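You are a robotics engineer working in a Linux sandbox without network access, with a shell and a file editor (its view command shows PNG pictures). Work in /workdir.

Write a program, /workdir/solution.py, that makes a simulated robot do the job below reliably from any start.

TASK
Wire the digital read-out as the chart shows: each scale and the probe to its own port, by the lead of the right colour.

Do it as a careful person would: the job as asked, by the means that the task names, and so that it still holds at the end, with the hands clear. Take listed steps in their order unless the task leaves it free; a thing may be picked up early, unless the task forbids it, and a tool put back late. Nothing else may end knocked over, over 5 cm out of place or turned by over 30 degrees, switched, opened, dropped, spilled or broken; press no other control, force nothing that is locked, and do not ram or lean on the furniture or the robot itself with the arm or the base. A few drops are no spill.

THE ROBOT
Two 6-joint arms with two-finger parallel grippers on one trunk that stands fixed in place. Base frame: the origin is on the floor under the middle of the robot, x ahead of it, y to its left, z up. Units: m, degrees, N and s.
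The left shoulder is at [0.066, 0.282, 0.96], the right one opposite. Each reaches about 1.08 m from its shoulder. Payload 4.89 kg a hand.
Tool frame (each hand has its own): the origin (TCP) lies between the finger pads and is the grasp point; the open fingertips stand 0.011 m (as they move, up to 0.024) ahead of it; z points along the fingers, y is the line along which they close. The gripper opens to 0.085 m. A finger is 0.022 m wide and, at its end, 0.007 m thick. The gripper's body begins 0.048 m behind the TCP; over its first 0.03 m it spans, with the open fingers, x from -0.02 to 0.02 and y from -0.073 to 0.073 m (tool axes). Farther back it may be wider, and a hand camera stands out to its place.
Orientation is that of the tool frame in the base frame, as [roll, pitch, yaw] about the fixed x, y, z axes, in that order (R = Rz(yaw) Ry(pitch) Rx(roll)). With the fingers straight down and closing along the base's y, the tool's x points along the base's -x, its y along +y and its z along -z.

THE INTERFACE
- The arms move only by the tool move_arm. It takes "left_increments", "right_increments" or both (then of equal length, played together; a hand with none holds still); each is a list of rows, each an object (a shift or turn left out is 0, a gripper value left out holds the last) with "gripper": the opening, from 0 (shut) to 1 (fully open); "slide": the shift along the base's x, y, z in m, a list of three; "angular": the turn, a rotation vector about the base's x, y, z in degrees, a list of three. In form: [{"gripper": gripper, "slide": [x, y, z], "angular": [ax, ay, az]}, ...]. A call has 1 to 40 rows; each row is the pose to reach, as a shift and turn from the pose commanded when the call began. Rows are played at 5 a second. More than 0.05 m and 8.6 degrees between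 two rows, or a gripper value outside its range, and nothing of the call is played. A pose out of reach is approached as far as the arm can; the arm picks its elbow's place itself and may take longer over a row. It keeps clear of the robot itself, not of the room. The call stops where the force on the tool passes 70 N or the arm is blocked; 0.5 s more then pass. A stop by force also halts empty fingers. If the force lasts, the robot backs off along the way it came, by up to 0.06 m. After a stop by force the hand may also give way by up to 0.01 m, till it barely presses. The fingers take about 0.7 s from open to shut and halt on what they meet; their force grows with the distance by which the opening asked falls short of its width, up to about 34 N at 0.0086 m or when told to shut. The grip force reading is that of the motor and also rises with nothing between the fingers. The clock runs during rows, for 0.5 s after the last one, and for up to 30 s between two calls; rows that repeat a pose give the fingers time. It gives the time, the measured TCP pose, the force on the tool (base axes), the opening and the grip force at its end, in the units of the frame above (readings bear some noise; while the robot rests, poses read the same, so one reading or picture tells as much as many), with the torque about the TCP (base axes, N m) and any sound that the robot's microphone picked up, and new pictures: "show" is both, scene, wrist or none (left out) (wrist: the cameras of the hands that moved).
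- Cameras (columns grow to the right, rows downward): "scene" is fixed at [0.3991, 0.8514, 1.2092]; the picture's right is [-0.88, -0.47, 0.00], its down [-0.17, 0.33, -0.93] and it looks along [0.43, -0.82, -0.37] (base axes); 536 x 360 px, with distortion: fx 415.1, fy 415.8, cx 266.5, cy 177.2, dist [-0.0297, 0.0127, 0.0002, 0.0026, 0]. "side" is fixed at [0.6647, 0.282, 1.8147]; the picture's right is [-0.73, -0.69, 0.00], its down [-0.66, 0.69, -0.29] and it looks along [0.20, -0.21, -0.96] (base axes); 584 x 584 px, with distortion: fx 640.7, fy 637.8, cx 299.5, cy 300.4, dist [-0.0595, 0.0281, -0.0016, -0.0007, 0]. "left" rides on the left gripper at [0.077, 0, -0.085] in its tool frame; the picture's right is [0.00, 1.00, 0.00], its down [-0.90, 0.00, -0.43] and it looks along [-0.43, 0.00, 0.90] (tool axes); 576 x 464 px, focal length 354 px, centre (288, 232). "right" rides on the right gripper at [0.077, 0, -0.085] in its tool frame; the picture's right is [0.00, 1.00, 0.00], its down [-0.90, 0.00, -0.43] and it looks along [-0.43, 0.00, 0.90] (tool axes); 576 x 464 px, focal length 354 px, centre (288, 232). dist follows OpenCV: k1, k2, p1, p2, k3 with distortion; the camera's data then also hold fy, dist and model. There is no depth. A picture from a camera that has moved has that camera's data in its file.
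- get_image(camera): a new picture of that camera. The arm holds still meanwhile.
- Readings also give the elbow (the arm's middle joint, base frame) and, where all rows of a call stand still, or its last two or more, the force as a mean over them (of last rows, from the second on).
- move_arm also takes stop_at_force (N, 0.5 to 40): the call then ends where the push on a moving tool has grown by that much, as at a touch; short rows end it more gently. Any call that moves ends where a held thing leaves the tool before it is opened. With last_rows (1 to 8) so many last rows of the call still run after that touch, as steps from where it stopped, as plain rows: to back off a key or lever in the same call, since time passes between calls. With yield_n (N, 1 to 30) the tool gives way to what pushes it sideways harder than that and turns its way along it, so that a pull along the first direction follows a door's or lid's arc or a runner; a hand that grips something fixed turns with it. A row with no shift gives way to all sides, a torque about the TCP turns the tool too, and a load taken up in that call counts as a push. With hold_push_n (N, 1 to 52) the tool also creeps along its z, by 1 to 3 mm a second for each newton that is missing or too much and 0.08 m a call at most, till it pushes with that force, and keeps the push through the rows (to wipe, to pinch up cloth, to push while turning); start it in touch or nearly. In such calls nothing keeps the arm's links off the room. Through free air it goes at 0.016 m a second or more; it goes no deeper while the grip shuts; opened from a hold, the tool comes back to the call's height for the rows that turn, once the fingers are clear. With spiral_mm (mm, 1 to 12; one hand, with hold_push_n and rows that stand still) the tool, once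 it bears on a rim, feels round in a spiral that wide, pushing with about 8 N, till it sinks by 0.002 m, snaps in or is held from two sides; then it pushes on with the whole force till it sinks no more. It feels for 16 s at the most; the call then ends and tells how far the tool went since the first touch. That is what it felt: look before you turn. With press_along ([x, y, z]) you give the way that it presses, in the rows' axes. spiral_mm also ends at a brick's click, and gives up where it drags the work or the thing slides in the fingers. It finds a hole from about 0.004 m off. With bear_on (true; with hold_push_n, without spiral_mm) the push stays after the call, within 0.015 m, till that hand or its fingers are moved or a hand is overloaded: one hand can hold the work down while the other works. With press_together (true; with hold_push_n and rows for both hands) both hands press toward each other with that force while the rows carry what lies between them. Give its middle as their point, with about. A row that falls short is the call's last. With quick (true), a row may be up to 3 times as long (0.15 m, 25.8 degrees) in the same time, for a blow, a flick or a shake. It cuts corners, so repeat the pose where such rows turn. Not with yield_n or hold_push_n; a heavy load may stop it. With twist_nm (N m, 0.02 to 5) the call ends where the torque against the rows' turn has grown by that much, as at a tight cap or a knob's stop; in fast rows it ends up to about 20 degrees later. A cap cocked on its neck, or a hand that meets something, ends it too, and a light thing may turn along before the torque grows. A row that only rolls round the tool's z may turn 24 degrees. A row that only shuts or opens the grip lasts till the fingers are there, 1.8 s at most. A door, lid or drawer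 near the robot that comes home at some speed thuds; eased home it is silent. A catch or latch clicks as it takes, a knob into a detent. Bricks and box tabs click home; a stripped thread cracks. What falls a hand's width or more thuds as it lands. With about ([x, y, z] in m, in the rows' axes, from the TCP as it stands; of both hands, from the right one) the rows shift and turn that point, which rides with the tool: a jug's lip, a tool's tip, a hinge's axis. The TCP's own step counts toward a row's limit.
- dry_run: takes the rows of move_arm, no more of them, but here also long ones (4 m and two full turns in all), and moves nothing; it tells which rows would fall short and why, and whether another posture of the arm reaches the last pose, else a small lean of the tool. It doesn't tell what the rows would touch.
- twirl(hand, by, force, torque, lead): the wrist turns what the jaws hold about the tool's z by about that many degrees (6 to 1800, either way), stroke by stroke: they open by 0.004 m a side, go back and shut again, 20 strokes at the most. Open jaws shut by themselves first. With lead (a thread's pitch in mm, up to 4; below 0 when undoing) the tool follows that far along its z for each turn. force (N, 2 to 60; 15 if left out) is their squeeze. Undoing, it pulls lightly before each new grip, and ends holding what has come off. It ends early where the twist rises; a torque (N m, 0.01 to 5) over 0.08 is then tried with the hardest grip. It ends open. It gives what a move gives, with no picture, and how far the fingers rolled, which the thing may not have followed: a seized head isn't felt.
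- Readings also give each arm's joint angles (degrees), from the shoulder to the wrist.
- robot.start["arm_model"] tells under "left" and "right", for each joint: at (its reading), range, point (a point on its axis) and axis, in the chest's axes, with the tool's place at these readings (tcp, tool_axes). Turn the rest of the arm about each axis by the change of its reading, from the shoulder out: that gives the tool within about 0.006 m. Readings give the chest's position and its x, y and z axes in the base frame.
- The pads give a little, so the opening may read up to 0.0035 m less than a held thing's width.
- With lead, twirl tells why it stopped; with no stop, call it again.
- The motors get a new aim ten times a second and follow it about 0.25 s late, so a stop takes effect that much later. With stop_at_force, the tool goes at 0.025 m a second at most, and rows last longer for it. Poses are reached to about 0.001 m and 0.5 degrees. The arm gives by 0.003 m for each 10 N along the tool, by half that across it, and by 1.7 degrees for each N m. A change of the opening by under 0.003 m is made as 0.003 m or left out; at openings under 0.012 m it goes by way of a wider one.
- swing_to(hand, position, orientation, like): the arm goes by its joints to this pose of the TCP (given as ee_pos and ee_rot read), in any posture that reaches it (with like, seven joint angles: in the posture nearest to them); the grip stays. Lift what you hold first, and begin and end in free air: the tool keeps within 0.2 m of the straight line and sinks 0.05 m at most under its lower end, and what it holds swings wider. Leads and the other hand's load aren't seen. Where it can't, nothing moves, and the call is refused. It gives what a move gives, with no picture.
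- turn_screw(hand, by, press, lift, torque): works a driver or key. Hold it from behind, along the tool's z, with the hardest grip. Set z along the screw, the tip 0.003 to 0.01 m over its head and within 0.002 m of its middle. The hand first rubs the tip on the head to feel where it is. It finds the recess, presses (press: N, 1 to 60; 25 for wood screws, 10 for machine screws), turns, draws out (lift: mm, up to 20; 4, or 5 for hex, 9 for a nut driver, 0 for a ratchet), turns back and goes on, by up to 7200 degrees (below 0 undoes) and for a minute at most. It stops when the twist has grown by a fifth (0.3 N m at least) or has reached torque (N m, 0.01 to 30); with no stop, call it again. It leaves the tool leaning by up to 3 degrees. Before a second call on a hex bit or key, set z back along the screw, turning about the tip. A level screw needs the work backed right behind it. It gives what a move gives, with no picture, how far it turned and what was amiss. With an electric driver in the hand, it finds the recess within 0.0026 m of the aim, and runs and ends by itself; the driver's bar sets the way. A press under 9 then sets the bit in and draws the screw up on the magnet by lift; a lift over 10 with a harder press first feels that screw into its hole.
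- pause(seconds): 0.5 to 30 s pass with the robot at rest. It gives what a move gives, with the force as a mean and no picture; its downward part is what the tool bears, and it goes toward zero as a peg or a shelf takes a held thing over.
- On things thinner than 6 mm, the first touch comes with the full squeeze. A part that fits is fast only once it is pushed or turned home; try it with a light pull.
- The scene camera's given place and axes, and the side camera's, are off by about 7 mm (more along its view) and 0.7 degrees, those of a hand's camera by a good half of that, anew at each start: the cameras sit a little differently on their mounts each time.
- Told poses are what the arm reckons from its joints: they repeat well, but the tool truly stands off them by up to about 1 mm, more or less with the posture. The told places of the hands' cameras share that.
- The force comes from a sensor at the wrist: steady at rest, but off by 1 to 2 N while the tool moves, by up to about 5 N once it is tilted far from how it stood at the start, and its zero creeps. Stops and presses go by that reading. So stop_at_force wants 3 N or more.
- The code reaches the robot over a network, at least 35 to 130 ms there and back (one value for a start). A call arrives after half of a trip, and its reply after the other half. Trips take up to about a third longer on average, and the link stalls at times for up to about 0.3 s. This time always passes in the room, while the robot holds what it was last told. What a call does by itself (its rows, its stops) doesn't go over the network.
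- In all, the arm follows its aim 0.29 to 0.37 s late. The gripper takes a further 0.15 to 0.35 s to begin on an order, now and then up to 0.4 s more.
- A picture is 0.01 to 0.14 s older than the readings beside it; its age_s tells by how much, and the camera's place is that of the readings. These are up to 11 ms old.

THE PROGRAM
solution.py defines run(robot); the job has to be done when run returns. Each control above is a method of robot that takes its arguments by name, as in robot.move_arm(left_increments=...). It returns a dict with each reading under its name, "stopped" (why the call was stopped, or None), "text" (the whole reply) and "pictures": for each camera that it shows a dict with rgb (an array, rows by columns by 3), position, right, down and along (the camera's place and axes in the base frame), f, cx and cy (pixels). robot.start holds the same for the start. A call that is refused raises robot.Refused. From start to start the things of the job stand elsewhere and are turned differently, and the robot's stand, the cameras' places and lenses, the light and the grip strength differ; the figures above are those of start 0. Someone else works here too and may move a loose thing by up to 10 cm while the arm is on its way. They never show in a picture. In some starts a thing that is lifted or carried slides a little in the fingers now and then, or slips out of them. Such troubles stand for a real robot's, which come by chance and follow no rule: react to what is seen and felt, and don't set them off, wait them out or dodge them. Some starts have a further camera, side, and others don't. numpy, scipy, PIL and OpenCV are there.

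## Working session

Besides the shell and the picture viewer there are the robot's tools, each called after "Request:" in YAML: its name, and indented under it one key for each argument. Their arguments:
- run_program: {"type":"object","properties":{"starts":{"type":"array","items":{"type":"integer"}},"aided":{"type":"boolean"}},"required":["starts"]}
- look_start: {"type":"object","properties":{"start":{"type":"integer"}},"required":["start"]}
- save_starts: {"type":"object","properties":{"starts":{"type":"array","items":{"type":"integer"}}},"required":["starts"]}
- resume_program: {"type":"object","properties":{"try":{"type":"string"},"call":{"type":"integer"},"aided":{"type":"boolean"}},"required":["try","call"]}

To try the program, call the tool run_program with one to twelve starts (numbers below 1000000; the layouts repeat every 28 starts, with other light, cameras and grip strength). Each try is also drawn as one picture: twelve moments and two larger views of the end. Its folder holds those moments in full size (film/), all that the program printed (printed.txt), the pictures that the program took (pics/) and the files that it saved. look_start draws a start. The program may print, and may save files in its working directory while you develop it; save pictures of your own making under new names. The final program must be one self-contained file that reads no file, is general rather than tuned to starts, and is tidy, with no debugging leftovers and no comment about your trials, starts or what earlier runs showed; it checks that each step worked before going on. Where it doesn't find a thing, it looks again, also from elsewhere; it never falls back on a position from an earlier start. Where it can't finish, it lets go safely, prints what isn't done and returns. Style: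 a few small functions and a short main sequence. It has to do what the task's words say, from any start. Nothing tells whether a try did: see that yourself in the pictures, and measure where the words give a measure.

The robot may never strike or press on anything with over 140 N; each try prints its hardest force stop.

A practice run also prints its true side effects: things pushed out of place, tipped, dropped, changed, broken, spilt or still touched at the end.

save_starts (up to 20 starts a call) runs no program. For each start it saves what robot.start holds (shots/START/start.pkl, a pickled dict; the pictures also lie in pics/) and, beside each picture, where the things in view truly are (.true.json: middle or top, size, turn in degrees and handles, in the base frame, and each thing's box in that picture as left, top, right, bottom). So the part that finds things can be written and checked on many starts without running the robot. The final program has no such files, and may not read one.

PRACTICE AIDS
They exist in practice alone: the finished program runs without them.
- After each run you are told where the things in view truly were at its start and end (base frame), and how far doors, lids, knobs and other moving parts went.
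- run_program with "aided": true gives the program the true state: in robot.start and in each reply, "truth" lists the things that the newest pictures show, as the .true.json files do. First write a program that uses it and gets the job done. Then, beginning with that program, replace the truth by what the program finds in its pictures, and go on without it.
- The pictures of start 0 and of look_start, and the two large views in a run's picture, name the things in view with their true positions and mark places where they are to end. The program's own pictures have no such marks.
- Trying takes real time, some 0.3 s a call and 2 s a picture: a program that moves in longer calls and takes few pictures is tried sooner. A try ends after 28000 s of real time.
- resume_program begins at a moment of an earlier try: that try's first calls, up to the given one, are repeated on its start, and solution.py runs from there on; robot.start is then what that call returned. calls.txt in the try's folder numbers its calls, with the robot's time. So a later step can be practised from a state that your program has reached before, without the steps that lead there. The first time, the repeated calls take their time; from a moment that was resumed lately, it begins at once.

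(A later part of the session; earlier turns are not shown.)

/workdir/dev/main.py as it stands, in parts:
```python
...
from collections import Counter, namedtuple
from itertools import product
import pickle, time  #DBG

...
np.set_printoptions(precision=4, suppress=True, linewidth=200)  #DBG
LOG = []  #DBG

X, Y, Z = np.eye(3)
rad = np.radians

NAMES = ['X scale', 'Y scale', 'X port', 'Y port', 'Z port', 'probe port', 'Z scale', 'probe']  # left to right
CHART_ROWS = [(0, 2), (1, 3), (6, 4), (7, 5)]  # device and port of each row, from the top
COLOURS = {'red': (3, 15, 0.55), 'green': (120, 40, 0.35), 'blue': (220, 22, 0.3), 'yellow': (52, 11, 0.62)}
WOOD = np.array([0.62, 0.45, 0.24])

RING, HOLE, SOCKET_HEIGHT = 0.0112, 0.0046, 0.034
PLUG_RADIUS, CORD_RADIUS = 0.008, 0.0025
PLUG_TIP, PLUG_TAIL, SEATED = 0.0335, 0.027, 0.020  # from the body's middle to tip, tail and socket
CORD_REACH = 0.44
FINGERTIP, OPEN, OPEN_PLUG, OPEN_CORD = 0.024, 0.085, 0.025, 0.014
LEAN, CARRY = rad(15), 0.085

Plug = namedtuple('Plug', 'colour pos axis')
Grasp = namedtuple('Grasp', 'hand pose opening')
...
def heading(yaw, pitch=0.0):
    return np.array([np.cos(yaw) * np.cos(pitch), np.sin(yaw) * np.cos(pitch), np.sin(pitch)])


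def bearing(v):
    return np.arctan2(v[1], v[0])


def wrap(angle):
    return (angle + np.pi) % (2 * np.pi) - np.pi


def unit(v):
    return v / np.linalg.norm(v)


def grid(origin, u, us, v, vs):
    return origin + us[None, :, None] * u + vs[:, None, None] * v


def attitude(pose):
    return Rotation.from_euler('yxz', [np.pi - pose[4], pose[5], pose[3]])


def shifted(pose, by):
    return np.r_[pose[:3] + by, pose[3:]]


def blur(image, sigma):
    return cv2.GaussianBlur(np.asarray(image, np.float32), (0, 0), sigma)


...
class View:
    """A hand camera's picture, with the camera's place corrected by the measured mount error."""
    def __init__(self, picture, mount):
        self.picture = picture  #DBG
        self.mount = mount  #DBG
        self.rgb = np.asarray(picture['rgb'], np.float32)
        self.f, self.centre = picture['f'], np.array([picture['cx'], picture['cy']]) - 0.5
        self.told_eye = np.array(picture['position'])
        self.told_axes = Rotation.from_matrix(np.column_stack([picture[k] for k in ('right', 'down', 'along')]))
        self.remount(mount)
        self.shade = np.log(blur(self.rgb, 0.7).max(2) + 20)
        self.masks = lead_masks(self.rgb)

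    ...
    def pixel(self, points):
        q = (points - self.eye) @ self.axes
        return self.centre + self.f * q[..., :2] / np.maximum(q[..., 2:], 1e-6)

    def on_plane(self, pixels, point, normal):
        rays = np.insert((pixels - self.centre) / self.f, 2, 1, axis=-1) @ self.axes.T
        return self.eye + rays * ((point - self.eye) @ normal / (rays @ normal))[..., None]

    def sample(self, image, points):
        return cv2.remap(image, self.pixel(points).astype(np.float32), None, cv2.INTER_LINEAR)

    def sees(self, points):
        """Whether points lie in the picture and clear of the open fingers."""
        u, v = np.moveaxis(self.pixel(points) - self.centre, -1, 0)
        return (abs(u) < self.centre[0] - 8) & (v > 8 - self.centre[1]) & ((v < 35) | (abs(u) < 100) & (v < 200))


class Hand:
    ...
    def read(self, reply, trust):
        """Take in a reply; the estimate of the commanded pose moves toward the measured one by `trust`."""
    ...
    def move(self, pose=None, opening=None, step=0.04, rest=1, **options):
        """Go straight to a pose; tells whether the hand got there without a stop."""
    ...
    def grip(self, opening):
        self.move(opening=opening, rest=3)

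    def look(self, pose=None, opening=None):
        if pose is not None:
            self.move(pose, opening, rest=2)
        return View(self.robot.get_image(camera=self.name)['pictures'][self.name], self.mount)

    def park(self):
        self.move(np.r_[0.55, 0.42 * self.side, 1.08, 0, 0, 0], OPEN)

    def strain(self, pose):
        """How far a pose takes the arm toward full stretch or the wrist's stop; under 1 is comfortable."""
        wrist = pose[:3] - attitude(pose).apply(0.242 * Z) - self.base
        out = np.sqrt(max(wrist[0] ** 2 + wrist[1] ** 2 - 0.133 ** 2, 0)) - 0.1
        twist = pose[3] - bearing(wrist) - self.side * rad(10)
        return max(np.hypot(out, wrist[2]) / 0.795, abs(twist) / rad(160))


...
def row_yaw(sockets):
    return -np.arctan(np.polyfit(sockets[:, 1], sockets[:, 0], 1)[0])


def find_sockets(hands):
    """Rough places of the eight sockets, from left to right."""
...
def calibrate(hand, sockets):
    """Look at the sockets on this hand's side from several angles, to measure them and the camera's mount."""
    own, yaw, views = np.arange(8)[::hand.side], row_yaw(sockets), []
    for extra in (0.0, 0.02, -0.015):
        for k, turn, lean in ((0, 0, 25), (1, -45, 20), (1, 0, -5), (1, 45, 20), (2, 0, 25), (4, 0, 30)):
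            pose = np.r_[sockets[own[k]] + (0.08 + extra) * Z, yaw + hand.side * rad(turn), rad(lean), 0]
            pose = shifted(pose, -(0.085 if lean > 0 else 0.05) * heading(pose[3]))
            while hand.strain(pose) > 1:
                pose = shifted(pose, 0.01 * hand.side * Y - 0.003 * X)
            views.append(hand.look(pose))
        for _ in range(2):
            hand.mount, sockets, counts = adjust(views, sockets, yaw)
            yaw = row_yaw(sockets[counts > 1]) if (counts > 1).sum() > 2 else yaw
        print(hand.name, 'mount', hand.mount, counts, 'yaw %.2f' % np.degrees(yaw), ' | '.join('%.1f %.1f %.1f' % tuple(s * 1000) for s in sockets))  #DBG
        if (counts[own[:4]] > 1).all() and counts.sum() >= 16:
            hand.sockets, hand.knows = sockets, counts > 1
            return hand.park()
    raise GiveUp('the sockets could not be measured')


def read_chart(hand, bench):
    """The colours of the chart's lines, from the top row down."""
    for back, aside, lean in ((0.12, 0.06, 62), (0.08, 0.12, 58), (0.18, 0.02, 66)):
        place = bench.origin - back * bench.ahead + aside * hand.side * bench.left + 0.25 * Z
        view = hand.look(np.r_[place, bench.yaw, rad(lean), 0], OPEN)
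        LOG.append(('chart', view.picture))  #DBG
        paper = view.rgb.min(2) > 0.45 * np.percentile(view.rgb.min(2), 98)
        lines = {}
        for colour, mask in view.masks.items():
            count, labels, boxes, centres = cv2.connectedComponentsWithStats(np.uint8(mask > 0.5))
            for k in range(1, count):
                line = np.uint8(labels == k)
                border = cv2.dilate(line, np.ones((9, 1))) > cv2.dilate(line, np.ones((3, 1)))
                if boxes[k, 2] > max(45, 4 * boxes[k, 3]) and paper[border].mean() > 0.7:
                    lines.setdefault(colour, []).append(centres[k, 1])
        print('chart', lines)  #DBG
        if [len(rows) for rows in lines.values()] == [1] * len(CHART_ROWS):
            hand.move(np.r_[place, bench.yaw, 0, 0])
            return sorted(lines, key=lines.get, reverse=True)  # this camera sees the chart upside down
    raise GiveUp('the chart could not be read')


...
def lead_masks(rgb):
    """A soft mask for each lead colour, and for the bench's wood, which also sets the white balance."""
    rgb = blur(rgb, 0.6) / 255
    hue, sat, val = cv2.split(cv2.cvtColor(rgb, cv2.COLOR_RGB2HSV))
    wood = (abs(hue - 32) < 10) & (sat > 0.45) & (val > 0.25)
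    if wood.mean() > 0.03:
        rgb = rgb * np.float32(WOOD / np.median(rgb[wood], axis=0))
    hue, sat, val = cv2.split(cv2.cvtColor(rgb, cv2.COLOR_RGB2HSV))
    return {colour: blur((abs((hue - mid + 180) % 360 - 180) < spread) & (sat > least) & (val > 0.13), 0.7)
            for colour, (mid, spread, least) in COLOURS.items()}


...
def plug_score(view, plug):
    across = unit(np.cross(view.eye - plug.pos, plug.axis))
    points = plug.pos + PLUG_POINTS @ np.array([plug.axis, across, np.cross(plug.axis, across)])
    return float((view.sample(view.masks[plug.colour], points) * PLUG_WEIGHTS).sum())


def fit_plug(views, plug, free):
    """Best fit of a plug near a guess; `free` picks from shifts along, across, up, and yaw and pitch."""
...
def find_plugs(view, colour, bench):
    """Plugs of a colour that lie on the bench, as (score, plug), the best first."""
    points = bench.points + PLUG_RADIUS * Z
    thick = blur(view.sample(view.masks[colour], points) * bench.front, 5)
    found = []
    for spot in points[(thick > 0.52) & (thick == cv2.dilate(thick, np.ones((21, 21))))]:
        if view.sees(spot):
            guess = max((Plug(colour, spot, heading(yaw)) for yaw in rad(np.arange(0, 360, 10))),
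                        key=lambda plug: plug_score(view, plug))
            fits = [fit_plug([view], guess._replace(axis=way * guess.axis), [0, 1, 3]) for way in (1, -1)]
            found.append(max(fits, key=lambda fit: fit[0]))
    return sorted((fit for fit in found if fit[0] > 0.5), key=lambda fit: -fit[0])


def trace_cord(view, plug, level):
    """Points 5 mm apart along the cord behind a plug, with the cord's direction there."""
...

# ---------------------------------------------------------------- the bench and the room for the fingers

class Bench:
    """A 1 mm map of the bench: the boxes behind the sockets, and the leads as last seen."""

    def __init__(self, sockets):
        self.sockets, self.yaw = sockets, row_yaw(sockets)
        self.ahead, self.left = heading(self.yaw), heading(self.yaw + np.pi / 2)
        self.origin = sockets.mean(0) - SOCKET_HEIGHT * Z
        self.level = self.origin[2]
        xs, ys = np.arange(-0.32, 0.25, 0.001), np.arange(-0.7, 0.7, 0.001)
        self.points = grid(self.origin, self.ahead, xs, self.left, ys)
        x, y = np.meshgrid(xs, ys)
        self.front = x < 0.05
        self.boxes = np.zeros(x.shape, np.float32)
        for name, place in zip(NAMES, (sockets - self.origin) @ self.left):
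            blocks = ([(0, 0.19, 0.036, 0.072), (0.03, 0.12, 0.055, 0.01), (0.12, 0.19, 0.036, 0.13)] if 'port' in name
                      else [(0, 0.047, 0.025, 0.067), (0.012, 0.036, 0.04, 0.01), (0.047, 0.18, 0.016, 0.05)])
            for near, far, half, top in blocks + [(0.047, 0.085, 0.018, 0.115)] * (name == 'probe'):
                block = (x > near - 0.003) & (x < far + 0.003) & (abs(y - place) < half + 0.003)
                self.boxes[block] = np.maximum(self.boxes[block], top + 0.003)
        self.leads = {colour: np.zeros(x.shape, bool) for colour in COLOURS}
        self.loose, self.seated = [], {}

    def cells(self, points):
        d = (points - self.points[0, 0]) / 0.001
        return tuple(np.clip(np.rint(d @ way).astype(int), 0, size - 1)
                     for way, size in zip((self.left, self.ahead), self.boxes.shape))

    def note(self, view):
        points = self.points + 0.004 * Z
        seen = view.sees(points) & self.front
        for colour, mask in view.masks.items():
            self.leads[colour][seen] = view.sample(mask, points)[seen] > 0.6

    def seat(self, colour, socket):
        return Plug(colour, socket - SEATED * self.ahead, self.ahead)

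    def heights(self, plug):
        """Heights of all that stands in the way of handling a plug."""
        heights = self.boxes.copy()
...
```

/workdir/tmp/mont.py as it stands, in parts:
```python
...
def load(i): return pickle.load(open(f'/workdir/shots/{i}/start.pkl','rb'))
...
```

View /workdir/tmp/a.png

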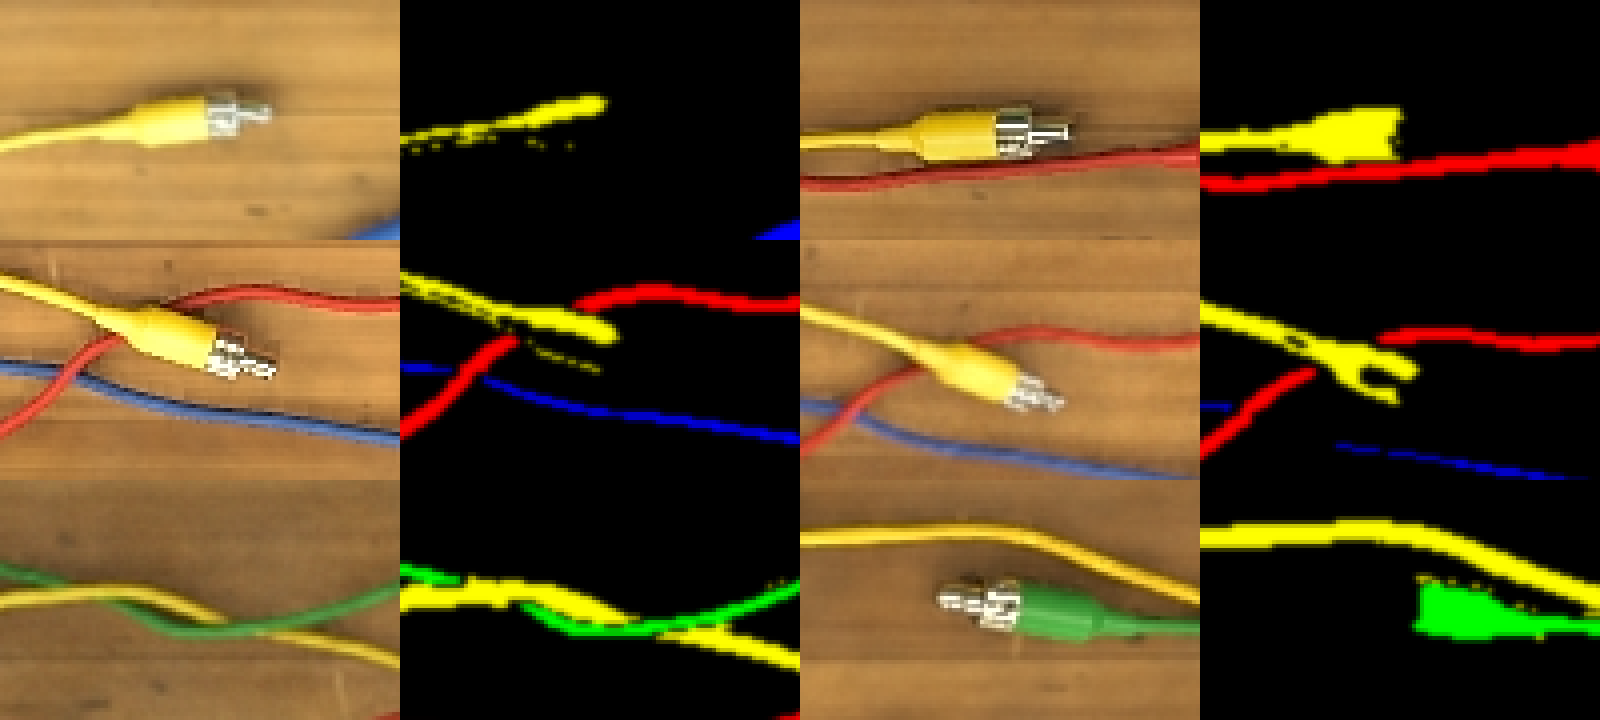

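```bash
cd /workdir && ls runs/005_start0/pics | head -8; head -5 runs/005_start0/calls.txt | cut -c1-220; cat runs/005_start0/pics/$(ls runs/005_start0/pics | grep json | tail -1) | head -30; df -h /workdir | tail -1
cat > tmp/t4.py <<'EOF'
import sys; sys.path.insert(0,'/workdir/dev')
from main import *
class R: pass
r=R(); r.start=pickle.load(open('/workdir/shots/0/start.pkl','rb'))
h=Hand(r,'left'); print(h.base)
for x in (0.843,0.893):
    for y in (0.1,0.05,0,-0.05,-0.1,-0.15,-0.2):
        print(x,y,[round(h.strain(np.r_[x-0.025,y,0.79,0,LEAN,-rad(a)]),3) for a in (0,10,20)])
EOF
python tmp/t4.py; python - <<'EOF'
import json
print(json.dumps(json.load(open('/workdir/shots/0/pics/000_side.true.json')))[:1500])
EOF
```

```text
000_left.json
000_left.png
000_right.json
000_right.png
000_scene.json
000_scene.png
000_side.json
000_side.png
1 2.2 s move_arm
2 2.3 s get_image
3 4.6 s move_arm
4 4.7 s get_image
5 6.7 s move_arm
{"position": [0.3991, 0.8514, 1.2092], "right": [-0.8846, -0.4664, 0.0], "down": [-0.1723, 0.3267, -0.9293], "along": [0.4334, -0.822, -0.3694], "f": 415.1, "cx": 266.5, "cy": 177.2, "fy": 415.8, "dist": [-0.0297, 0.0127, 0.0002, 0.0026, 0], "model": "radial", "age_s": 0.054}/dev/vda        252G  1.7G   80G   3% /
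[0.0598 0.42   0.9601]
0.843 0.1 [np.float64(0.827), np.float64(0.806), np.float64(0.787)]
0.843 0.05 [np.float64(0.855), np.float64(0.831), np.float64(0.81)]
0.843 0 [np.float64(0.886), np.float64(0.86), np.float64(0.836)]
0.843 -0.05 [np.float64(0.92), np.float64(0.892), np.float64(0.866)]
0.843 -0.1 [np.float64(0.957), np.float64(0.927), np.float64(0.898)]
0.843 -0.15 [np.float64(0.996), np.float64(0.964), np.float64(0.933)]
0.843 -0.2 [np.float64(1.037), np.float64(1.003), np.float64(0.971)]
0.893 0.1 [np.float64(0.885), np.float64(0.865), np.float64(0.847)]
0.893 0.05 [np.float64(0.911), np.float64(0.889), np.float64(0.869)]
0.893 0 [np.float64(0.941), np.float64(0.916), np.float64(0.893)]
0.893 -0.05 [np.float64(0.973), np.float64(0.946), np.float64(0.921)]
0.893 -0.1 [np.float64(1.008), np.float64(0.979), np.float64(0.952)]
0.893 -0.15 [np.float64(1.046), np.float64(1.015), np.float64(0.986)]
0.893 -0.2 [np.float64(1.085), np.float64(1.053), np.float64(1.022)]
{"time_s": 0.0, "things": [{"name": "red lead", "centre": [0.807, 0.221, 0.744], "corners": [[0.861, 0.433, 0.748], [0.684, 0.046, 0.748], [0.684, 0.046, 0.748], [0.861, 0.433, 0.748]], "top_z": 0.748, "box": [149, 370, 389, 478]}, {"name": "red plug", "centre": [0.864, 0.468, 0.748], "size": [0.016, 0.016, 0.052], "yaw": -5.0, "tilt": 90, "foot_top_z": [0.739, 0.757], "box": [118, 475, 152, 505]}, {"name": "red plug", "centre": [0.655, 0.027, 0.748], "size": [0.016, 0.016, 0.052], "yaw": 127.0, "tilt": 89, "foot_top_z": [0.738, 0.758], "box": [388, 376, 426, 388]}, {"name": "green lead", "centre": [0.702, -0.028, 0.743], "corners": [[0.683, 0.195, 0.748], [0.683, 0.195, 0.748], [0.721, -0.251, 0.748], [0.721, -0.251, 0.748]], "top_z": 0.748, "box": [330, 245, 483, 444]}, {"name": "green plug", "centre": [0.68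, 0.23, 0.748], "size": [0.016, 0.016, 0.052], "yaw": 8.0, "tilt": 90, "foot_top_z": [0.74, 0.756], "box": [305, 443, 332, 477]}, {"name": "green plug", "centre": [0.724, -0.286, 0.748], "size": [0.016, 0.016, 0.052], "yaw": -176.0, "tilt": 90, "foot_top_z": [0.74, 0.756], "box": [480, 219, 502, 247]}, {"name": "blue lead", "centre": [0.863, 0.135, 0.744], "corners": [[0.828, 0.352, 0.749], [0.828, 0.352, 0.749], [0.862, -0.088, 0.748], [0.862, -0.088, 0.748]], "top_z": 0.749, "box": [198, 257, 363, 454]}, {"name": "blue plug", "centre": [0.812, 0.383, 0.748], "size": [0.016, 0.016, 0.052], "yaw": 21.0, "tilt": 88, "foot_top_z": [0.738, 0.759], "box": [185, 453, 202, 492
```

```bash
cd /workdir && python - <<'EOF'
s=open('dev/main.py').read()

# colour masks
s=s.replace('''    hue, sat, val = cv2.split(cv2.cvtColor(rgb, cv2.COLOR_RGB2HSV))
    return {colour: blur((abs((hue - mid + 180) % 360 - 180) < spread) & (sat > least) & (val > 0.13), 0.7)
            for colour, (mid, spread, least) in COLOURS.items()}
''','''    hue, sat, val = cv2.split(cv2.cvtColor(rgb, cv2.COLOR_RGB2HSV))
    return {colour: blur((abs((hue - mid + 180) % 360 - 180) < spread) & (val > 0.13)
                         & (sat > np.where(glare, 0.27, least)), 0.7)
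            for colour, (mid, spread, least) in COLOURS.items()}, np.float32(wood)
''')
s=s.replace('''    if wood.mean() > 0.03:
''','''    glare = val > 0.93
    if wood.mean() > 0.03:
''')
s=s.replace("self.masks = lead_masks(self.rgb)","self.masks, self.wood = lead_masks(self.rgb)")
s=s.replace("'yellow': (52, 11, 0.62)","'yellow': (56, 15, 0.62)")
s=s.replace("'blue': (220, 22, 0.3)","'blue': (220, 22, 0.27)")

i=s.index("# ---------------------------------------------------------------- the bench and the room")
s=s[:i]+'''# ---------------------------------------------------------------- the bench and the room for the fingers

class Bench:
    """A 1 mm map of the bench: the boxes behind the sockets, and the leads as last seen."""

    def __init__(self, sockets):
        self.sockets, self.yaw = sockets, row_yaw(sockets)
        self.ahead, self.left = heading(self.yaw), heading(self.yaw + np.pi / 2)
        self.origin = sockets.mean(0) - SOCKET_HEIGHT * Z
        self.level = self.origin[2]
        xs, ys = np.arange(-0.32, 0.25, 0.001), np.arange(-0.75, 0.75, 0.001)
        self.points = grid(self.origin, self.ahead, xs, self.left, ys)
        x, y = np.meshgrid(xs, ys)
        self.boxes = np.zeros(x.shape, np.float32)
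        for name, place in zip(NAMES, (sockets - self.origin) @ self.left):
            blocks = ([(0, 0.19, 0.036, 0.072), (0.03, 0.12, 0.055, 0.01), (0.12, 0.19, 0.036, 0.13)] if 'port' in name
                      else [(0, 0.047, 0.025, 0.067), (0.012, 0.036, 0.04, 0.01), (0.047, 0.18, 0.016, 0.05)])
            for near, far, half, top in blocks + [(0.047, 0.085, 0.018, 0.115)] * (name == 'probe'):
                block = (x > near - 0.003) & (x < far + 0.003) & (abs(y - place) < half + 0.003)
                self.boxes[block] = np.maximum(self.boxes[block], top + 0.003)
        self.top, self.front = np.zeros(x.shape, np.uint8), x < 0.06
        self.leads = {colour: np.zeros(x.shape, np.uint8) for colour in COLOURS}
        self.wiring, self.loose, self.seated = {}, [], {}

    def cells(self, points):
        d = (points - self.points[0, 0]) / 0.001
        return tuple(np.clip(np.rint(d @ way).astype(int), 0, size - 1)
                     for way, size in zip((self.left, self.ahead), self.boxes.shape))

    def note(self, view):
        """Enter the wood and the leads that a picture shows."""
        points = self.points + 0.004 * Z
        seen = view.sees(points) & self.front
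        wood = cv2.morphologyEx(np.uint8(view.sample(view.wood, points) > 0.5), cv2.MORPH_OPEN, np.ones((15, 15)))
        self.top |= cv2.morphologyEx(wood, cv2.MORPH_CLOSE, np.ones((81, 81))) & seen
        for colour, mask in view.masks.items():
            self.leads[colour][seen] = (self.top & (view.sample(mask, points) > 0.5))[seen]

    def search_area(self):
        return cv2.dilate(self.top, np.ones((31, 31))) & self.front

    def seat(self, k, hand=None):
        """The plug as it stands when it is home in a socket."""
        socket = self.sockets[k] if hand is None else hand.sockets[k]
        return Plug(self.wiring[k], np.r_[socket[:2], self.level + SOCKET_HEIGHT] - SEATED * self.ahead, self.ahead)

    def heights(self, plug, cord=()):
        """Heights of all that stands in the way of handling a plug and the traced piece of its cord."""
        line = [plug.pos + PLUG_TIP * plug.axis, plug.pos - 0.035 * plug.axis] + [point for point, _ in cord]
        own = cv2.polylines(self.leads[plug.colour].copy(), [np.int32(self.cells(np.array(line))[::-1]).T], False, 0, 24)
        others = np.any([own] + [lead for colour, lead in self.leads.items() if colour != plug.colour], axis=0)
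        heights = np.maximum(self.boxes, 0.006 * others)
        for other in self.loose + list(self.seated.values()):
            if other.colour != plug.colour or np.linalg.norm(other.pos - plug.pos) > 0.03:
                cells = self.cells(grid(other.pos, other.axis, np.arange(-0.018, PLUG_TIP, 0.0007),
                                        np.cross(Z, other.axis), np.arange(-0.008, 0.0081, 0.0007)))
                heights[cells] = np.maximum(heights[cells], other.pos[2] + PLUG_RADIUS - self.level)
        return heights

    def grasp(self, hand, point, axis, lean, opening):
        """The grasp that has a point between the pads, with the fingertips level with its underside."""
        pose = np.r_[point, hand.facing(point, bearing(axis)), lean, 0]
        along = attitude(pose).apply(Z)
        tips = self.level if opening == OPEN_CORD else max(self.level, point[2] - PLUG_RADIUS) + 0.0008
        deeper = (tips + 0.011 * np.sin(lean) - point[2]) / along[2]
        return Grasp(hand, shifted(pose, (deeper - FINGERTIP) * along), opening)

    def allows(self, grasp, heights, margin=0.001):
        """Whether the hand reaches a grasp and has room there."""
        points = grasp.pose[:3] + attitude(grasp.pose).apply(hand_outline(grasp.opening / 2 + margin, margin))
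        room = (heights[self.cells(points)] <= np.maximum(points[:, 2] - self.level, 0)).all()
        return room and grasp.hand.strain(grasp.pose) < 1


@lru_cache
def hand_outline(half_gap, margin):
    """Points on the underside of a gripper and its camera (tool axes), with the gap between the tips."""
    slabs = [(0.0, -0.0115, 0.0115, half_gap + 0.007, 0.002), (0.0065, -0.0115, 0.0115, half_gap + 0.013, 0.003),
             (0.042, -0.015, 0.015, half_gap + 0.032, 0.006), (0.055, -0.018, 0.018, half_gap + 0.039, 0.006),
             (0.066, -0.019, 0.019, half_gap + 0.045, 0.006), (0.08, -0.019, 0.019, 0.067, 0.008),
             (0.106, -0.056, 0.1, 0.03, 0.01)]
    return np.array([(x, y, FINGERTIP - up) for up, x0, x1, half, step in slabs
                     for x in np.linspace(x0 - margin, x1 + margin, 2 + int((x1 - x0) / step))
                     for y in np.linspace(-half, half, 2 + int(2 * half / step))])


# ---------------------------------------------------------------- looking over the work

def close_look(hand, bench, plug):
    """A picture of a plug and the nearest piece of its cord, from the side."""
    yaws = [hand.facing(plug.pos, bearing(plug.axis) + turn) for turn in (np.pi / 2, -np.pi / 2)]
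    yaw = min(yaws, key=lambda yaw: abs(yaw + hand.side * rad(20)))
    pose = np.r_[plug.pos[:2] - 0.01 * plug.axis[:2], bench.level + 0.15, yaw, 0, 0]
    return hand.look(hand.within_reach(pose), OPEN)


def check_seat(hands, bench, k):
    """Look closely at a socket; gives the plug that sits in it and how far it stands out, or None."""
    hand = hand_for(hands, bench, k)
    seat = bench.seat(k, hand)
    clear_way(hands, hand)
    view = close_look(hand, bench, seat)
    score, plug = max((fit_plug([view], seat._replace(pos=seat.pos - out * seat.axis), [0, 1]) for out in (0, 0.008)),
                      key=lambda fit: fit[0])
    off = seat.pos - plug.pos
    print('   seat', k, 'score %.2f' % score, off * 1000, mark(view, 'seat%d' % k, plug))  #DBG
    if score > 0.5 and abs(off @ bench.left) < 0.004 and -0.004 < off @ bench.ahead < 0.016:
        return seat._replace(pos=seat.pos - (off @ bench.ahead) * bench.ahead)


def survey(hands, bench):
    """Look over the bench with both hands; note the leads, the plugs in their sockets and the loose ones."""
    views = []
    for hand in hands:
        place = bench.origin - 0.13 * bench.ahead + 0.25 * hand.side * bench.left + 0.32 * Z
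        hand.move(hand.within_reach(np.r_[place, bench.yaw, 0, 0]), OPEN)
    for hand in hands:
        views.append(hand.look())
        bench.note(views[-1])
    for k in bench.wiring:
        score, plug = fit_plug([views[k >= 4]], bench.seat(k), [0])
        if (score > 0.45 and np.linalg.norm(plug.pos - bench.sockets[k]) < PLUG_TIP) != (k in bench.seated):
            print('   survey doubts', k, score)  #DBG
            bench.seated[k] = check_seat(hands, bench, k)
    bench.seated, bench.loose = {k: plug for k, plug in bench.seated.items() if plug}, []
    for colour in COLOURS:
        seated = [plug for plug in bench.seated.values() if plug.colour == colour]
        known = [view.on_plane(view.pixel(plug.pos), bench.origin + PLUG_RADIUS * Z, Z)
                 for plug in seated for view in views]
        plugs, fits = [], [fit for view in views for fit in find_plugs(view, colour, bench)]
        for score, plug in sorted(fits, key=lambda fit: -fit[0]):
            if all(np.linalg.norm(plug.pos - place) > 0.02 for place in known):
                plugs.append(plug)
                known.append(plug.pos)
        bench.loose += plugs[:2 - len(seated)]
    print('survey', [mark(v, 'survey', *bench.loose, *bench.seated.values()) for v in views], ''.join(map(str, sorted(bench.seated))), ' '.join(show(p, bench) for p in bench.loose))  #DBG


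# ---------------------------------------------------------------- planning

def can_insert(hand, bench, k):
    seat = bench.seat(k)
    return hand.knows[k] and hand.strain(bench.grasp(hand, seat.pos, seat.axis, LEAN, OPEN_PLUG).pose) < 1


def hand_for(hands, bench, k):
    return min(hands, key=lambda hand: (not hand.knows[k], np.linalg.norm(bench.sockets[k] - hand.base)))


def clear_way(hands, hand):
    for other in hands:
        if other is not hand:
            other.park()


def choose(hands, bench, tries):
    """The next plug, its socket and the hand to take it: begun leads first, then those nearest the sockets."""
    options = []
    for plug, hand in product(bench.loose, hands):
        free = [k for k, colour in bench.wiring.items() if colour == plug.colour and k not in bench.seated]
        ends = [other.pos for other in bench.loose if other.colour == plug.colour] + [bench.origin]
        k = min(free) if plug.pos[1] >= np.mean(ends[:2], axis=0)[1] else max(free)
        grasp = bench.grasp(hand, plug.pos, plug.axis, LEAN, OPEN_PLUG)
        direct = can_insert(hand, bench, k) and bench.allows(grasp, bench.heights(plug))
        back = np.mean(bench.points[bench.leads[plug.colour] > 0] @ bench.ahead)
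        stretch = hand.stretch(grasp.pose)
        cost = (2 * len(free) - 20 * back - 0.3 * direct + 0.1 * ('port' in NAMES[k])
                + 0.2 * stretch + 5 * (stretch > 1) + 0.5 * tries[k])
        options.append((cost, hand, plug, k))
    return min(options, key=lambda option: option[0])[1:]


def plan_tug(hand, bench, plug, cord):
    """The grasp nearest to a plug, on its body or its cord, that has room for the fingers."""
    heights = bench.heights(plug, cord)
    for point, axis, opening in [(plug.pos, plug.axis, OPEN_PLUG)] + [piece + (OPEN_CORD,) for piece in cord]:
        grasps = [bench.grasp(hand, point, way * axis, 0, opening) for way in (1, -1)]
        for grasp in sorted(grasps, key=lambda grasp: abs(grasp.pose[3])):
            if bench.allows(grasp, heights):
                return grasp


def clear_spot(hands, bench, plug, k, pose, hand):
    """Where to set down a hand that holds a lead at `pose`, so that its plug comes to lie in the open."""
    heights, taker = bench.heights(plug), hand_for(hands, bench, k)
    inland = cv2.erode(bench.top, np.ones((81, 81))) > 0
    inland &= (bench.points - bench.origin) @ bench.ahead < -0.07
    spots = bench.points[::12, ::12][inland[::12, ::12]] + PLUG_RADIUS * Z
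    for other in bench.seated.values():
        if other.colour == plug.colour:
            spots = spots[np.linalg.norm(spots - other.pos, axis=1) < CORD_REACH]
    costs = np.linalg.norm(spots - plug.pos, axis=1) + 0.3 * np.linalg.norm(spots - bench.sockets[k], axis=1)
    options = [(cost + 0.04 * abs(turn), spot, turn) for cost, spot in zip(costs, spots) if cost < costs.min() + 0.3
               for turn in rad([0, 35, -35, 70, -70])]
    for margin in (0.02, 0.008, 0.002):
        for _, spot, turn in sorted(options, key=lambda option: option[0]):
            spin = Rotation.from_rotvec(turn * Z)
            goal = np.r_[(spot + spin.apply(pose[:3] - plug.pos))[:2], pose[2], pose[3] + turn, pose[4:]]
            retake = bench.grasp(taker, spot, spin.apply(plug.axis), LEAN, OPEN_PLUG)
            if (taker.strain(retake.pose) < 0.97 and bench.allows(retake, heights, margin)
                    and bench.allows(Grasp(hand, shifted(goal, 0.007 * Z), OPEN_PLUG), heights)):
                return goal
    return pose


# ---------------------------------------------------------------- handling

def hover(hand, bench, pose):
    return np.r_[pose[:2], bench.level + CARRY + FINGERTIP, pose[3:]]


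def pick(grasp, bench):
    """Go down on a plug or cord and shut the fingers; tells whether it is between them."""
    hand, thickness = grasp.hand, 2 * (CORD_RADIUS if grasp.opening == OPEN_CORD else PLUG_RADIUS)
    hand.move(hover(hand, bench, grasp.pose), grasp.opening)
    hand.move(shifted(grasp.pose, 0.015 * Z), step=0.005, stop_at_force=6)
    if hand.pose[2] < grasp.pose[2] + 0.017:
        hand.move(grasp.pose, step=0.002, rest=2, stop_at_force=6)
    if hand.pose[2] < grasp.pose[2] + 0.002:
        hand.grip(0)
        print('   gripped %.1f' % (1000 * hand.width), 'off', 1000 * (hand.pose - grasp.pose)[:3], hand.reply[hand.name + '_force'], hand.reply[hand.name + '_grasp_force'])  #DBG
        if abs(hand.width - thickness) < 0.0028:
            return True
    let_go(hand, bench, grasp.opening)
    return False


def let_go(hand, bench, opening):
    hand.grip(max(opening, hand.width + 0.003))
    hand.move(hover(hand, bench, hand.aim), step=0.01, stop_at_force=12)
    hand.move(np.r_[hand.aim[:2], bench.level + 0.15, hand.aim[3:]], step=0.02)


def carry(hand, bench, goal):
    """Lift what is held and bring it over a pose, giving up at once where the cord pulls."""
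    return (hand.move(hover(hand, bench, hand.aim), step=0.01, stop_at_force=10)
            and hand.move(hover(hand, bench, goal), step=0.015, stop_at_force=10) and hand.width > 0.002)


def lay_down(hand, bench, height, opening):
    hand.move(np.r_[hand.aim[:2], height + 0.002, hand.aim[3:]], step=0.005, stop_at_force=6)
    let_go(hand, bench, opening)


def tug(hands, hand, bench, plug, k, cord):
    """Move a plug that cannot be taken where it lies into the open."""
    grasp = plan_tug(hand, bench, plug, cord)
    if grasp is None:
        print('   no tug grasp', len(cord))  #DBG
        return
    goal = clear_spot(hands, bench, plug, k, grasp.pose, hand)
    print('   tug at %.0f mm, by' % (1000 * np.linalg.norm((grasp.pose[:3] - plug.pos)[:2])), (1000 * (goal - grasp.pose)[:2]).round(), np.degrees(goal[3] - grasp.pose[3]).round())  #DBG
    if pick(grasp, bench):
        carry(hand, bench, goal)
        mark(hand.look(), 'tug')  #DBG
        lay_down(hand, bench, goal[2], grasp.opening)


def push_home(hand, bench, home):
    """Push the held plug into its socket; `home` is the hand's pose with the plug right in."""
    def short():
        return (home - hand.pose)[:3] @ bench.ahead

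    def push(force):
        hand.move(shifted(hand.aim, (short() + 0.004 + force / 5000) * bench.ahead), step=0.001, stop_at_force=force)
        print('   push', force, 'short %.1f' % (1000 * short()), hand.reply[hand.name + '_force'])  #DBG

    push(12)
    if short() > PLUG_TIP - SEATED - 0.002:
        hand.move(rest=3, hold_push_n=20, spiral_mm=6, press_along=bench.ahead.tolist())
        print('   spiral short %.1f' % (1000 * short()), 1000 * (hand.pose - home)[:3], hand.reply['text'][:200])  #DBG
    for force in (28, 45):
        if short() < PLUG_TIP - SEATED - 0.002:
            push(force)
            if short() < 0.0012:
                return True
    return False


def plug_in(hand, bench, plug, k, grasp):
    """Take a plug by its body, bring it before its socket and push it home."""
    if not pick(grasp, bench):
        return
    tool = attitude(hand.pose).inv()
    held = tool.apply(plug.pos - hand.pose[:3]) * [1, 0, 1]
    home = np.r_[bench.seat(k, hand).pos, bench.yaw, hand.aim[4] - np.arcsin(plug.axis[2]), 0]
    home = shifted(home, -attitude(home).apply(held))
    before = shifted(home, -0.022 * bench.ahead)
    def in_hand(label):  #DBG
        now = attitude(hand.pose)  #DBG
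        return mark(hand.look(), label, Plug(plug.colour, hand.pose[:3] + now.apply(held), now.apply(tool.apply(plug.axis))))  #DBG
    in_hand('gripped')  #DBG
    if carry(hand, bench, before) and hand.move(before, step=0.005, rest=2, stop_at_force=8):
        in_hand('before')  #DBG
        if push_home(hand, bench, home):
            in_hand('home')  #DBG
            bench.seated[k] = bench.seat(k)
            return let_go(hand, bench, OPEN_PLUG)
        in_hand('failed')  #DBG
        hand.move(before, step=0.003, stop_at_force=40)
    carry(hand, bench, grasp.pose)
    lay_down(hand, bench, grasp.pose[2], OPEN_PLUG)


def work_on(hands, bench, hand, plug, k):
    """Look closely at a plug; plug it in if it lies ready for that, else move it into the open."""
    print('job', hand.name, show(plug, bench), '->', k)  #DBG
    clear_way(hands, hand)
    view = close_look(hand, bench, plug)
    bench.note(view)
    near = [found for _, found in find_plugs(view, plug.colour, bench) if np.linalg.norm(found.pos - plug.pos) < 0.025]
    if not near:
        print('   not there', mark(view, 'close'))  #DBG
        return
    plug = near[0]
    cord = trace_cord(view, plug, bench.level)
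    mark(view, 'close', plug, cord=cord)  #DBG
    grasp = bench.grasp(hand, plug.pos, plug.axis, LEAN, OPEN_PLUG)
    if can_insert(hand, bench, k) and bench.allows(grasp, bench.heights(plug)):
        second = hand.look(hover(hand, bench, grasp.pose), OPEN_PLUG)
        score, fit = fit_plug([view, second], plug, [0, 1, 2, 3, 4])
        print('   refit %.2f' % score, 1000 * (fit.pos - plug.pos), 'pitch %.1f' % np.degrees(np.arcsin(fit.axis[2])), 'yaw %.1f' % np.degrees(wrap(bearing(fit.axis) - bearing(plug.axis))), mark(second, 'second', fit))  #DBG
        if min(plug_score(view, fit), plug_score(second, fit)) < 0.55:
            return
        if abs(fit.pos[2] - plug.pos[2]) < 0.003 and abs(fit.axis[2]) < 0.12:
            _, plug = fit_plug([view, second], plug, [0, 1, 3])
            return plug_in(hand, bench, plug, k, bench.grasp(hand, plug.pos, plug.axis, LEAN, OPEN_PLUG))
    tug(hands, hand, bench, plug, k, cord)


def all_home(hands, bench):
    """Look closely at every plug, and push home again those that stand out."""
    good = True
    for k in sorted(bench.seated):
        hand, plug = hand_for(hands, bench, k), check_seat(hands, bench, k)
        out = plug and (bench.seat(k, hand).pos - plug.pos) @ bench.ahead
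        if plug is None:
            del bench.seated[k]
        elif out > 0.002:
            grasp = bench.grasp(hand, plug.pos, plug.axis, LEAN, OPEN_PLUG)
            if pick(grasp, bench):
                push_home(hand, bench, shifted(grasp.pose, out * bench.ahead))
                let_go(hand, bench, OPEN_PLUG)
        good = good and plug is not None and out <= 0.002
    return good


def set_up(hands):
    """Find and measure the sockets, and read from the chart which colour belongs in each."""
    sockets = find_sockets(hands)
    for hand in hands:
        calibrate(hand, sockets)
    bench = Bench(np.vstack([hands[0].sockets[:4], hands[1].sockets[4:]]))
    reader = min(hands, key=lambda hand: np.linalg.norm(hand.base - bench.origin))
    for colour, row in zip(read_chart(reader, bench), CHART_ROWS):
        bench.wiring.update(dict.fromkeys(row, colour))
    return bench


def run(robot):
    robot = Recorder(robot)  #DBG
    hands, bench, tries = [Hand(robot, 'left'), Hand(robot, 'right')], None, Counter()
    try:
        bench = set_up(hands)
        for _ in range(MAX_ROUNDS):
            survey(hands, bench)
            if bench.loose:
                hand, plug, k = choose(hands, bench, tries)
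                tries[k] += 1
                work_on(hands, bench, hand, plug, k)
            elif all_home(hands, bench):
                break
    except (GiveUp, robot.Refused) as reason:
        print('Stopped:', reason)
    finally:  #DBG
        pickle.dump((LOG, bench and bench.sockets), open('log.pkl', 'wb'))  #DBG
    for hand in hands:
        hand.park()
    print('RESULT', bench and len(bench.seated), 'rounds', sum(tries.values()), 't', hands[0].reply['t'])  #DBG
'''
s=s.replace("from itertools import product\n","from functools import lru_cache\nfrom itertools import product\n")
s=s.replace("LEAN, CARRY = rad(15), 0.085\n","LEAN, CARRY = rad(15), 0.085\nMAX_ROUNDS = 24\n")
s=s.replace("LOG = []  #DBG\n",'''LOG = []  #DBG
class Recorder:  #DBG
    def __init__(self, robot): self.robot, self.start, self.Refused, self.n, self.last = robot, robot.start, robot.Refused, 0, None  #DBG
    def __getattr__(self, name):  #DBG
        def call(**args):  #DBG
            self.n += 1; self.last = getattr(self.robot, name)(**args)  #DBG
            for p in (self.last.get('pictures') or {}).values(): p['n'] = self.n; p['truth'] = self.last.get('truth')  #DBG
            return self.last  #DBG
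        return call  #DBG
def mark(view, label, *plugs, cord=()):  #DBG
    LOG.append(dict(label=label, picture=dict(view.picture, rgb=cv2.imencode('.png', np.uint8(view.rgb))[1]), mount=view.mount, plugs=[tuple(p) for p in plugs], cord=cord))  #DBG
    return '#%d' % view.picture['n']  #DBG
def show(p, bench): return '%s(%.0f,%.0f,%.0f)' % (p.colour[0], *(1000 * (p.pos - bench.origin))[:2], np.degrees(bearing(p.axis)))  #DBG
''')
s=s.replace("        LOG.append(('chart', view.picture))  #DBG\n","        mark(view, 'chart')  #DBG\n")
s=s.replace("thick = blur(view.sample(view.masks[colour], points) * bench.front, 5)","thick = blur(view.sample(view.masks[colour], points) * bench.search_area(), 5)")
s=s.replace('''    def strain(self, pose):
        """How far a pose takes the arm toward full stretch or the wrist's stop; under 1 is comfortable."""
        wrist = pose[:3] - attitude(pose).apply(0.242 * Z) - self.base
        out = np.sqrt(max(wrist[0] ** 2 + wrist[1] ** 2 - 0.133 ** 2, 0)) - 0.1
        twist = pose[3] - bearing(wrist) - self.side * rad(10)
        return max(np.hypot(out, wrist[2]) / 0.795, abs(twist) / rad(160))
''','''    def easy_yaw(self, point):
        return bearing(point - self.base) + self.side * rad(10)

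    def facing(self, point, yaw):
        """The yaw, give or take full turns, that is nearest to the middle of the wrist's range."""
        return self.easy_yaw(point) + wrap(yaw - self.easy_yaw(point))

    def stretch(self, pose):
        wrist = pose[:3] - attitude(pose).apply(0.242 * Z) - self.base
        out = np.sqrt(max(wrist[0] ** 2 + wrist[1] ** 2 - 0.133 ** 2, 0)) - 0.1
        return np.hypot(out, wrist[2]) / 0.795

    def strain(self, pose):
        """How far a pose takes the arm toward full stretch or the wrist's stop; under 1 is comfortable."""
        return max(self.stretch(pose), abs(pose[3] - self.easy_yaw(pose[:3])) / rad(160))

    def within_reach(self, pose):
        while self.stretch(pose) > 0.99:
            pose = shifted(pose, 0.005 * unit((self.base - pose[:3]) * [1, 1, 0]))
        return pose
''')
s=s.replace('''            while hand.strain(pose) > 1:
                pose = shifted(pose, 0.01 * hand.side * Y - 0.003 * X)
            views.append(hand.look(pose))
''','''            views.append(hand.look(hand.within_reach(pose)))
''')
open('dev/main.py','w').write(s)
EOF
cat > tmp/t2.py <<'EOF'
import sys; sys.path.insert(0,'/workdir/dev')
from main import *
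import json
err=[]; t0=time.time(); miss=0; fp=[]
for i in range(28):
    s=pickle.load(open(f'/workdir/shots/{i}/start.pkl','rb'))
    T=[t for t in json.load(open(f'/workdir/shots/{i}/pics/000_side.true.json'))['things'] if 'plug' in t['name']]
    socks=np.array([[0.893 if i in (0,4,18,25) else 0.843,y,0.774] for y in (.325,.215,.078,.026,-.026,-.078,-.215,-.325)])
    b=Bench(socks)
    for h in ('left','right'):
        v=View(s['pictures'][h],np.zeros(6)); b.note(v)
        for c in COLOURS:
            f=find_plugs(v,c,b); used=set()
            for t in T:
                if c not in t['name'] : continue
                d=[np.linalg.norm(p.pos+0.0075*p.axis-t['centre']) for _,p in f]
                if not d or min(d)>0.025:
                    if v.sees(np.array(t['centre'])): print('miss',i,h,c,t['centre'],v.pixel(np.array(t['centre'])).round())
                    continue
                k=int(np.argmin(d)); used.add(k); err.append((f[k][0],d[k]))
                if f[k][0]<0.65: print('weak',i,h,c,round(f[k][0],2),round(d[k],4),v.pixel(np.array(t['centre'])).round())
            for k,(sc,p) in enumerate(f):
                if k not in used: print('false',i,h,c,round(sc,2),p.pos,v.pixel(p.pos).round())
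err=np.array(err); print(len(err),np.percentile(err,[0,5,50,95,100],axis=0),time.time()-t0)
EOF
python tmp/t2.py | tail -40
```

```text
miss 8 right green [0.687, -0.179, 0.748] [384. 268.]
false 8 right yellow 0.65 [ 0.5654 -0.4731  0.748 ] [128. 171.]
false 9 right yellow 0.63 [ 0.5661 -0.4631  0.748 ] [106. 163.]
false 9 right yellow 0.55 [ 0.5664 -0.1906  0.748 ] [306. 164.]
false 10 right yellow 0.55 [ 0.5648 -0.1545  0.748 ] [278. 160.]
false 10 right yellow 0.5 [ 0.5656 -0.383   0.748 ] [ 78. 161.]
false 11 right yellow 0.59 [ 0.564 -0.392  0.748] [135. 172.]
false 12 right yellow 0.66 [ 0.5607 -0.5521  0.748 ] [ 78. 188.]
false 13 left yellow 0.51 [0.5684 0.5517 0.748 ] [521. 160.]
false 13 right green 0.72 [0.574  0.1083 0.748 ] [531. 107.]
false 15 left yellow 0.58 [0.5518 0.0424 0.748 ] [172. 148.]
false 15 left yellow 0.52 [ 0.695  -0.2173  0.748 ] [ 11. 244.]
false 15 right yellow 0.63 [ 0.5607 -0.5152  0.748 ] [ 69. 178.]
false 17 right green 0.57 [ 0.5644 -0.4131  0.748 ] [112. 185.]
false 17 right yellow 0.6 [ 0.5719 -0.4664  0.748 ] [ 66. 191.]
false 18 right yellow 0.61 [0.7273 0.3068 0.748 ] [564. 248.]
false 18 right yellow 0.61 [ 0.6141 -0.3782  0.748 ] [102. 176.]
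false 19 left yellow 0.54 [ 0.6831 -0.1217  0.748 ] [127. 221.]
false 19 left yellow 0.52 [ 0.6889 -0.2934  0.748 ] [ 11. 225.]
false 19 left yellow 0.51 [ 0.6964 -0.0809  0.748 ] [156. 230.]
false 19 left yellow 0.5 [ 0.6806 -0.1578  0.748 ] [102. 220.]
false 19 right green 0.56 [ 0.5805 -0.0787  0.748 ] [539.  99.]
false 20 left yellow 0.54 [0.5596 0.4721 0.748 ] [547. 158.]
false 20 right green 0.67 [0.5666 0.0316 0.748 ] [562. 111.]
false 21 left yellow 0.5 [ 0.747  -0.1543  0.748 ] [ 12. 263.]
false 21 right yellow 0.66 [ 0.5599 -0.4584  0.748 ] [100. 164.]
false 23 left yellow 0.52 [ 0.7097 -0.0776  0.748 ] [ 11. 245.]
false 23 left yellow 0.51 [0.5711 0.6124 0.748 ] [505. 151.]
false 25 left yellow 0.65 [0.6083 0.461  0.748 ] [559. 206.]
false 25 right yellow 0.61 [ 0.6154 -0.5124  0.748 ] [ 37. 224.]
false 26 right yellow 0.61 [ 0.5719 -0.4533  0.748 ] [ 96. 167.]
false 27 left green 0.52 [0.5623 0.3538 0.748 ] [461. 156.]
false 27 left yellow 0.61 [0.5668 0.3947 0.748 ] [495. 160.]
false 27 left yellow 0.61 [0.5666 0.4722 0.748 ] [561. 160.]
false 27 right yellow 0.62 [ 0.5712 -0.4581  0.748 ] [103. 168.]
228 [[0.6629 0.0004]
 [0.7632 0.0018]
 [0.8337 0.0053]
 [0.864  0.0102]
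 [0.8855 0.0241]] 29.52567219734192
```

```bash
cd /workdir && cat > tmp/t3.py <<'EOF'
import sys; sys.path.insert(0,'/workdir/dev')
from main import *
rows=[]
for i,h in [(12,'right'),(19,'left'),(25,'left'),(13,'right')]:
    s=pickle.load(open(f'/workdir/shots/{i}/start.pkl','rb'))
    V=View(s['pictures'][h],np.zeros(6))
    m=np.dstack([V.masks['yellow']+V.masks['red'],V.masks['yellow']+V.masks['green'],V.masks['blue']])+0.3*V.wood[...,None]
    rows.append(np.hstack([V.rgb.astype(np.uint8),np.uint8(np.clip(m,0,1)*255)]))
cv2.imwrite('tmp/a.png',np.vstack([np.hstack(rows[k:k+2]) for k in range(0,4,2)])[...,::-1])
EOF
python tmp/t3.py
```

```text
(no output)
```

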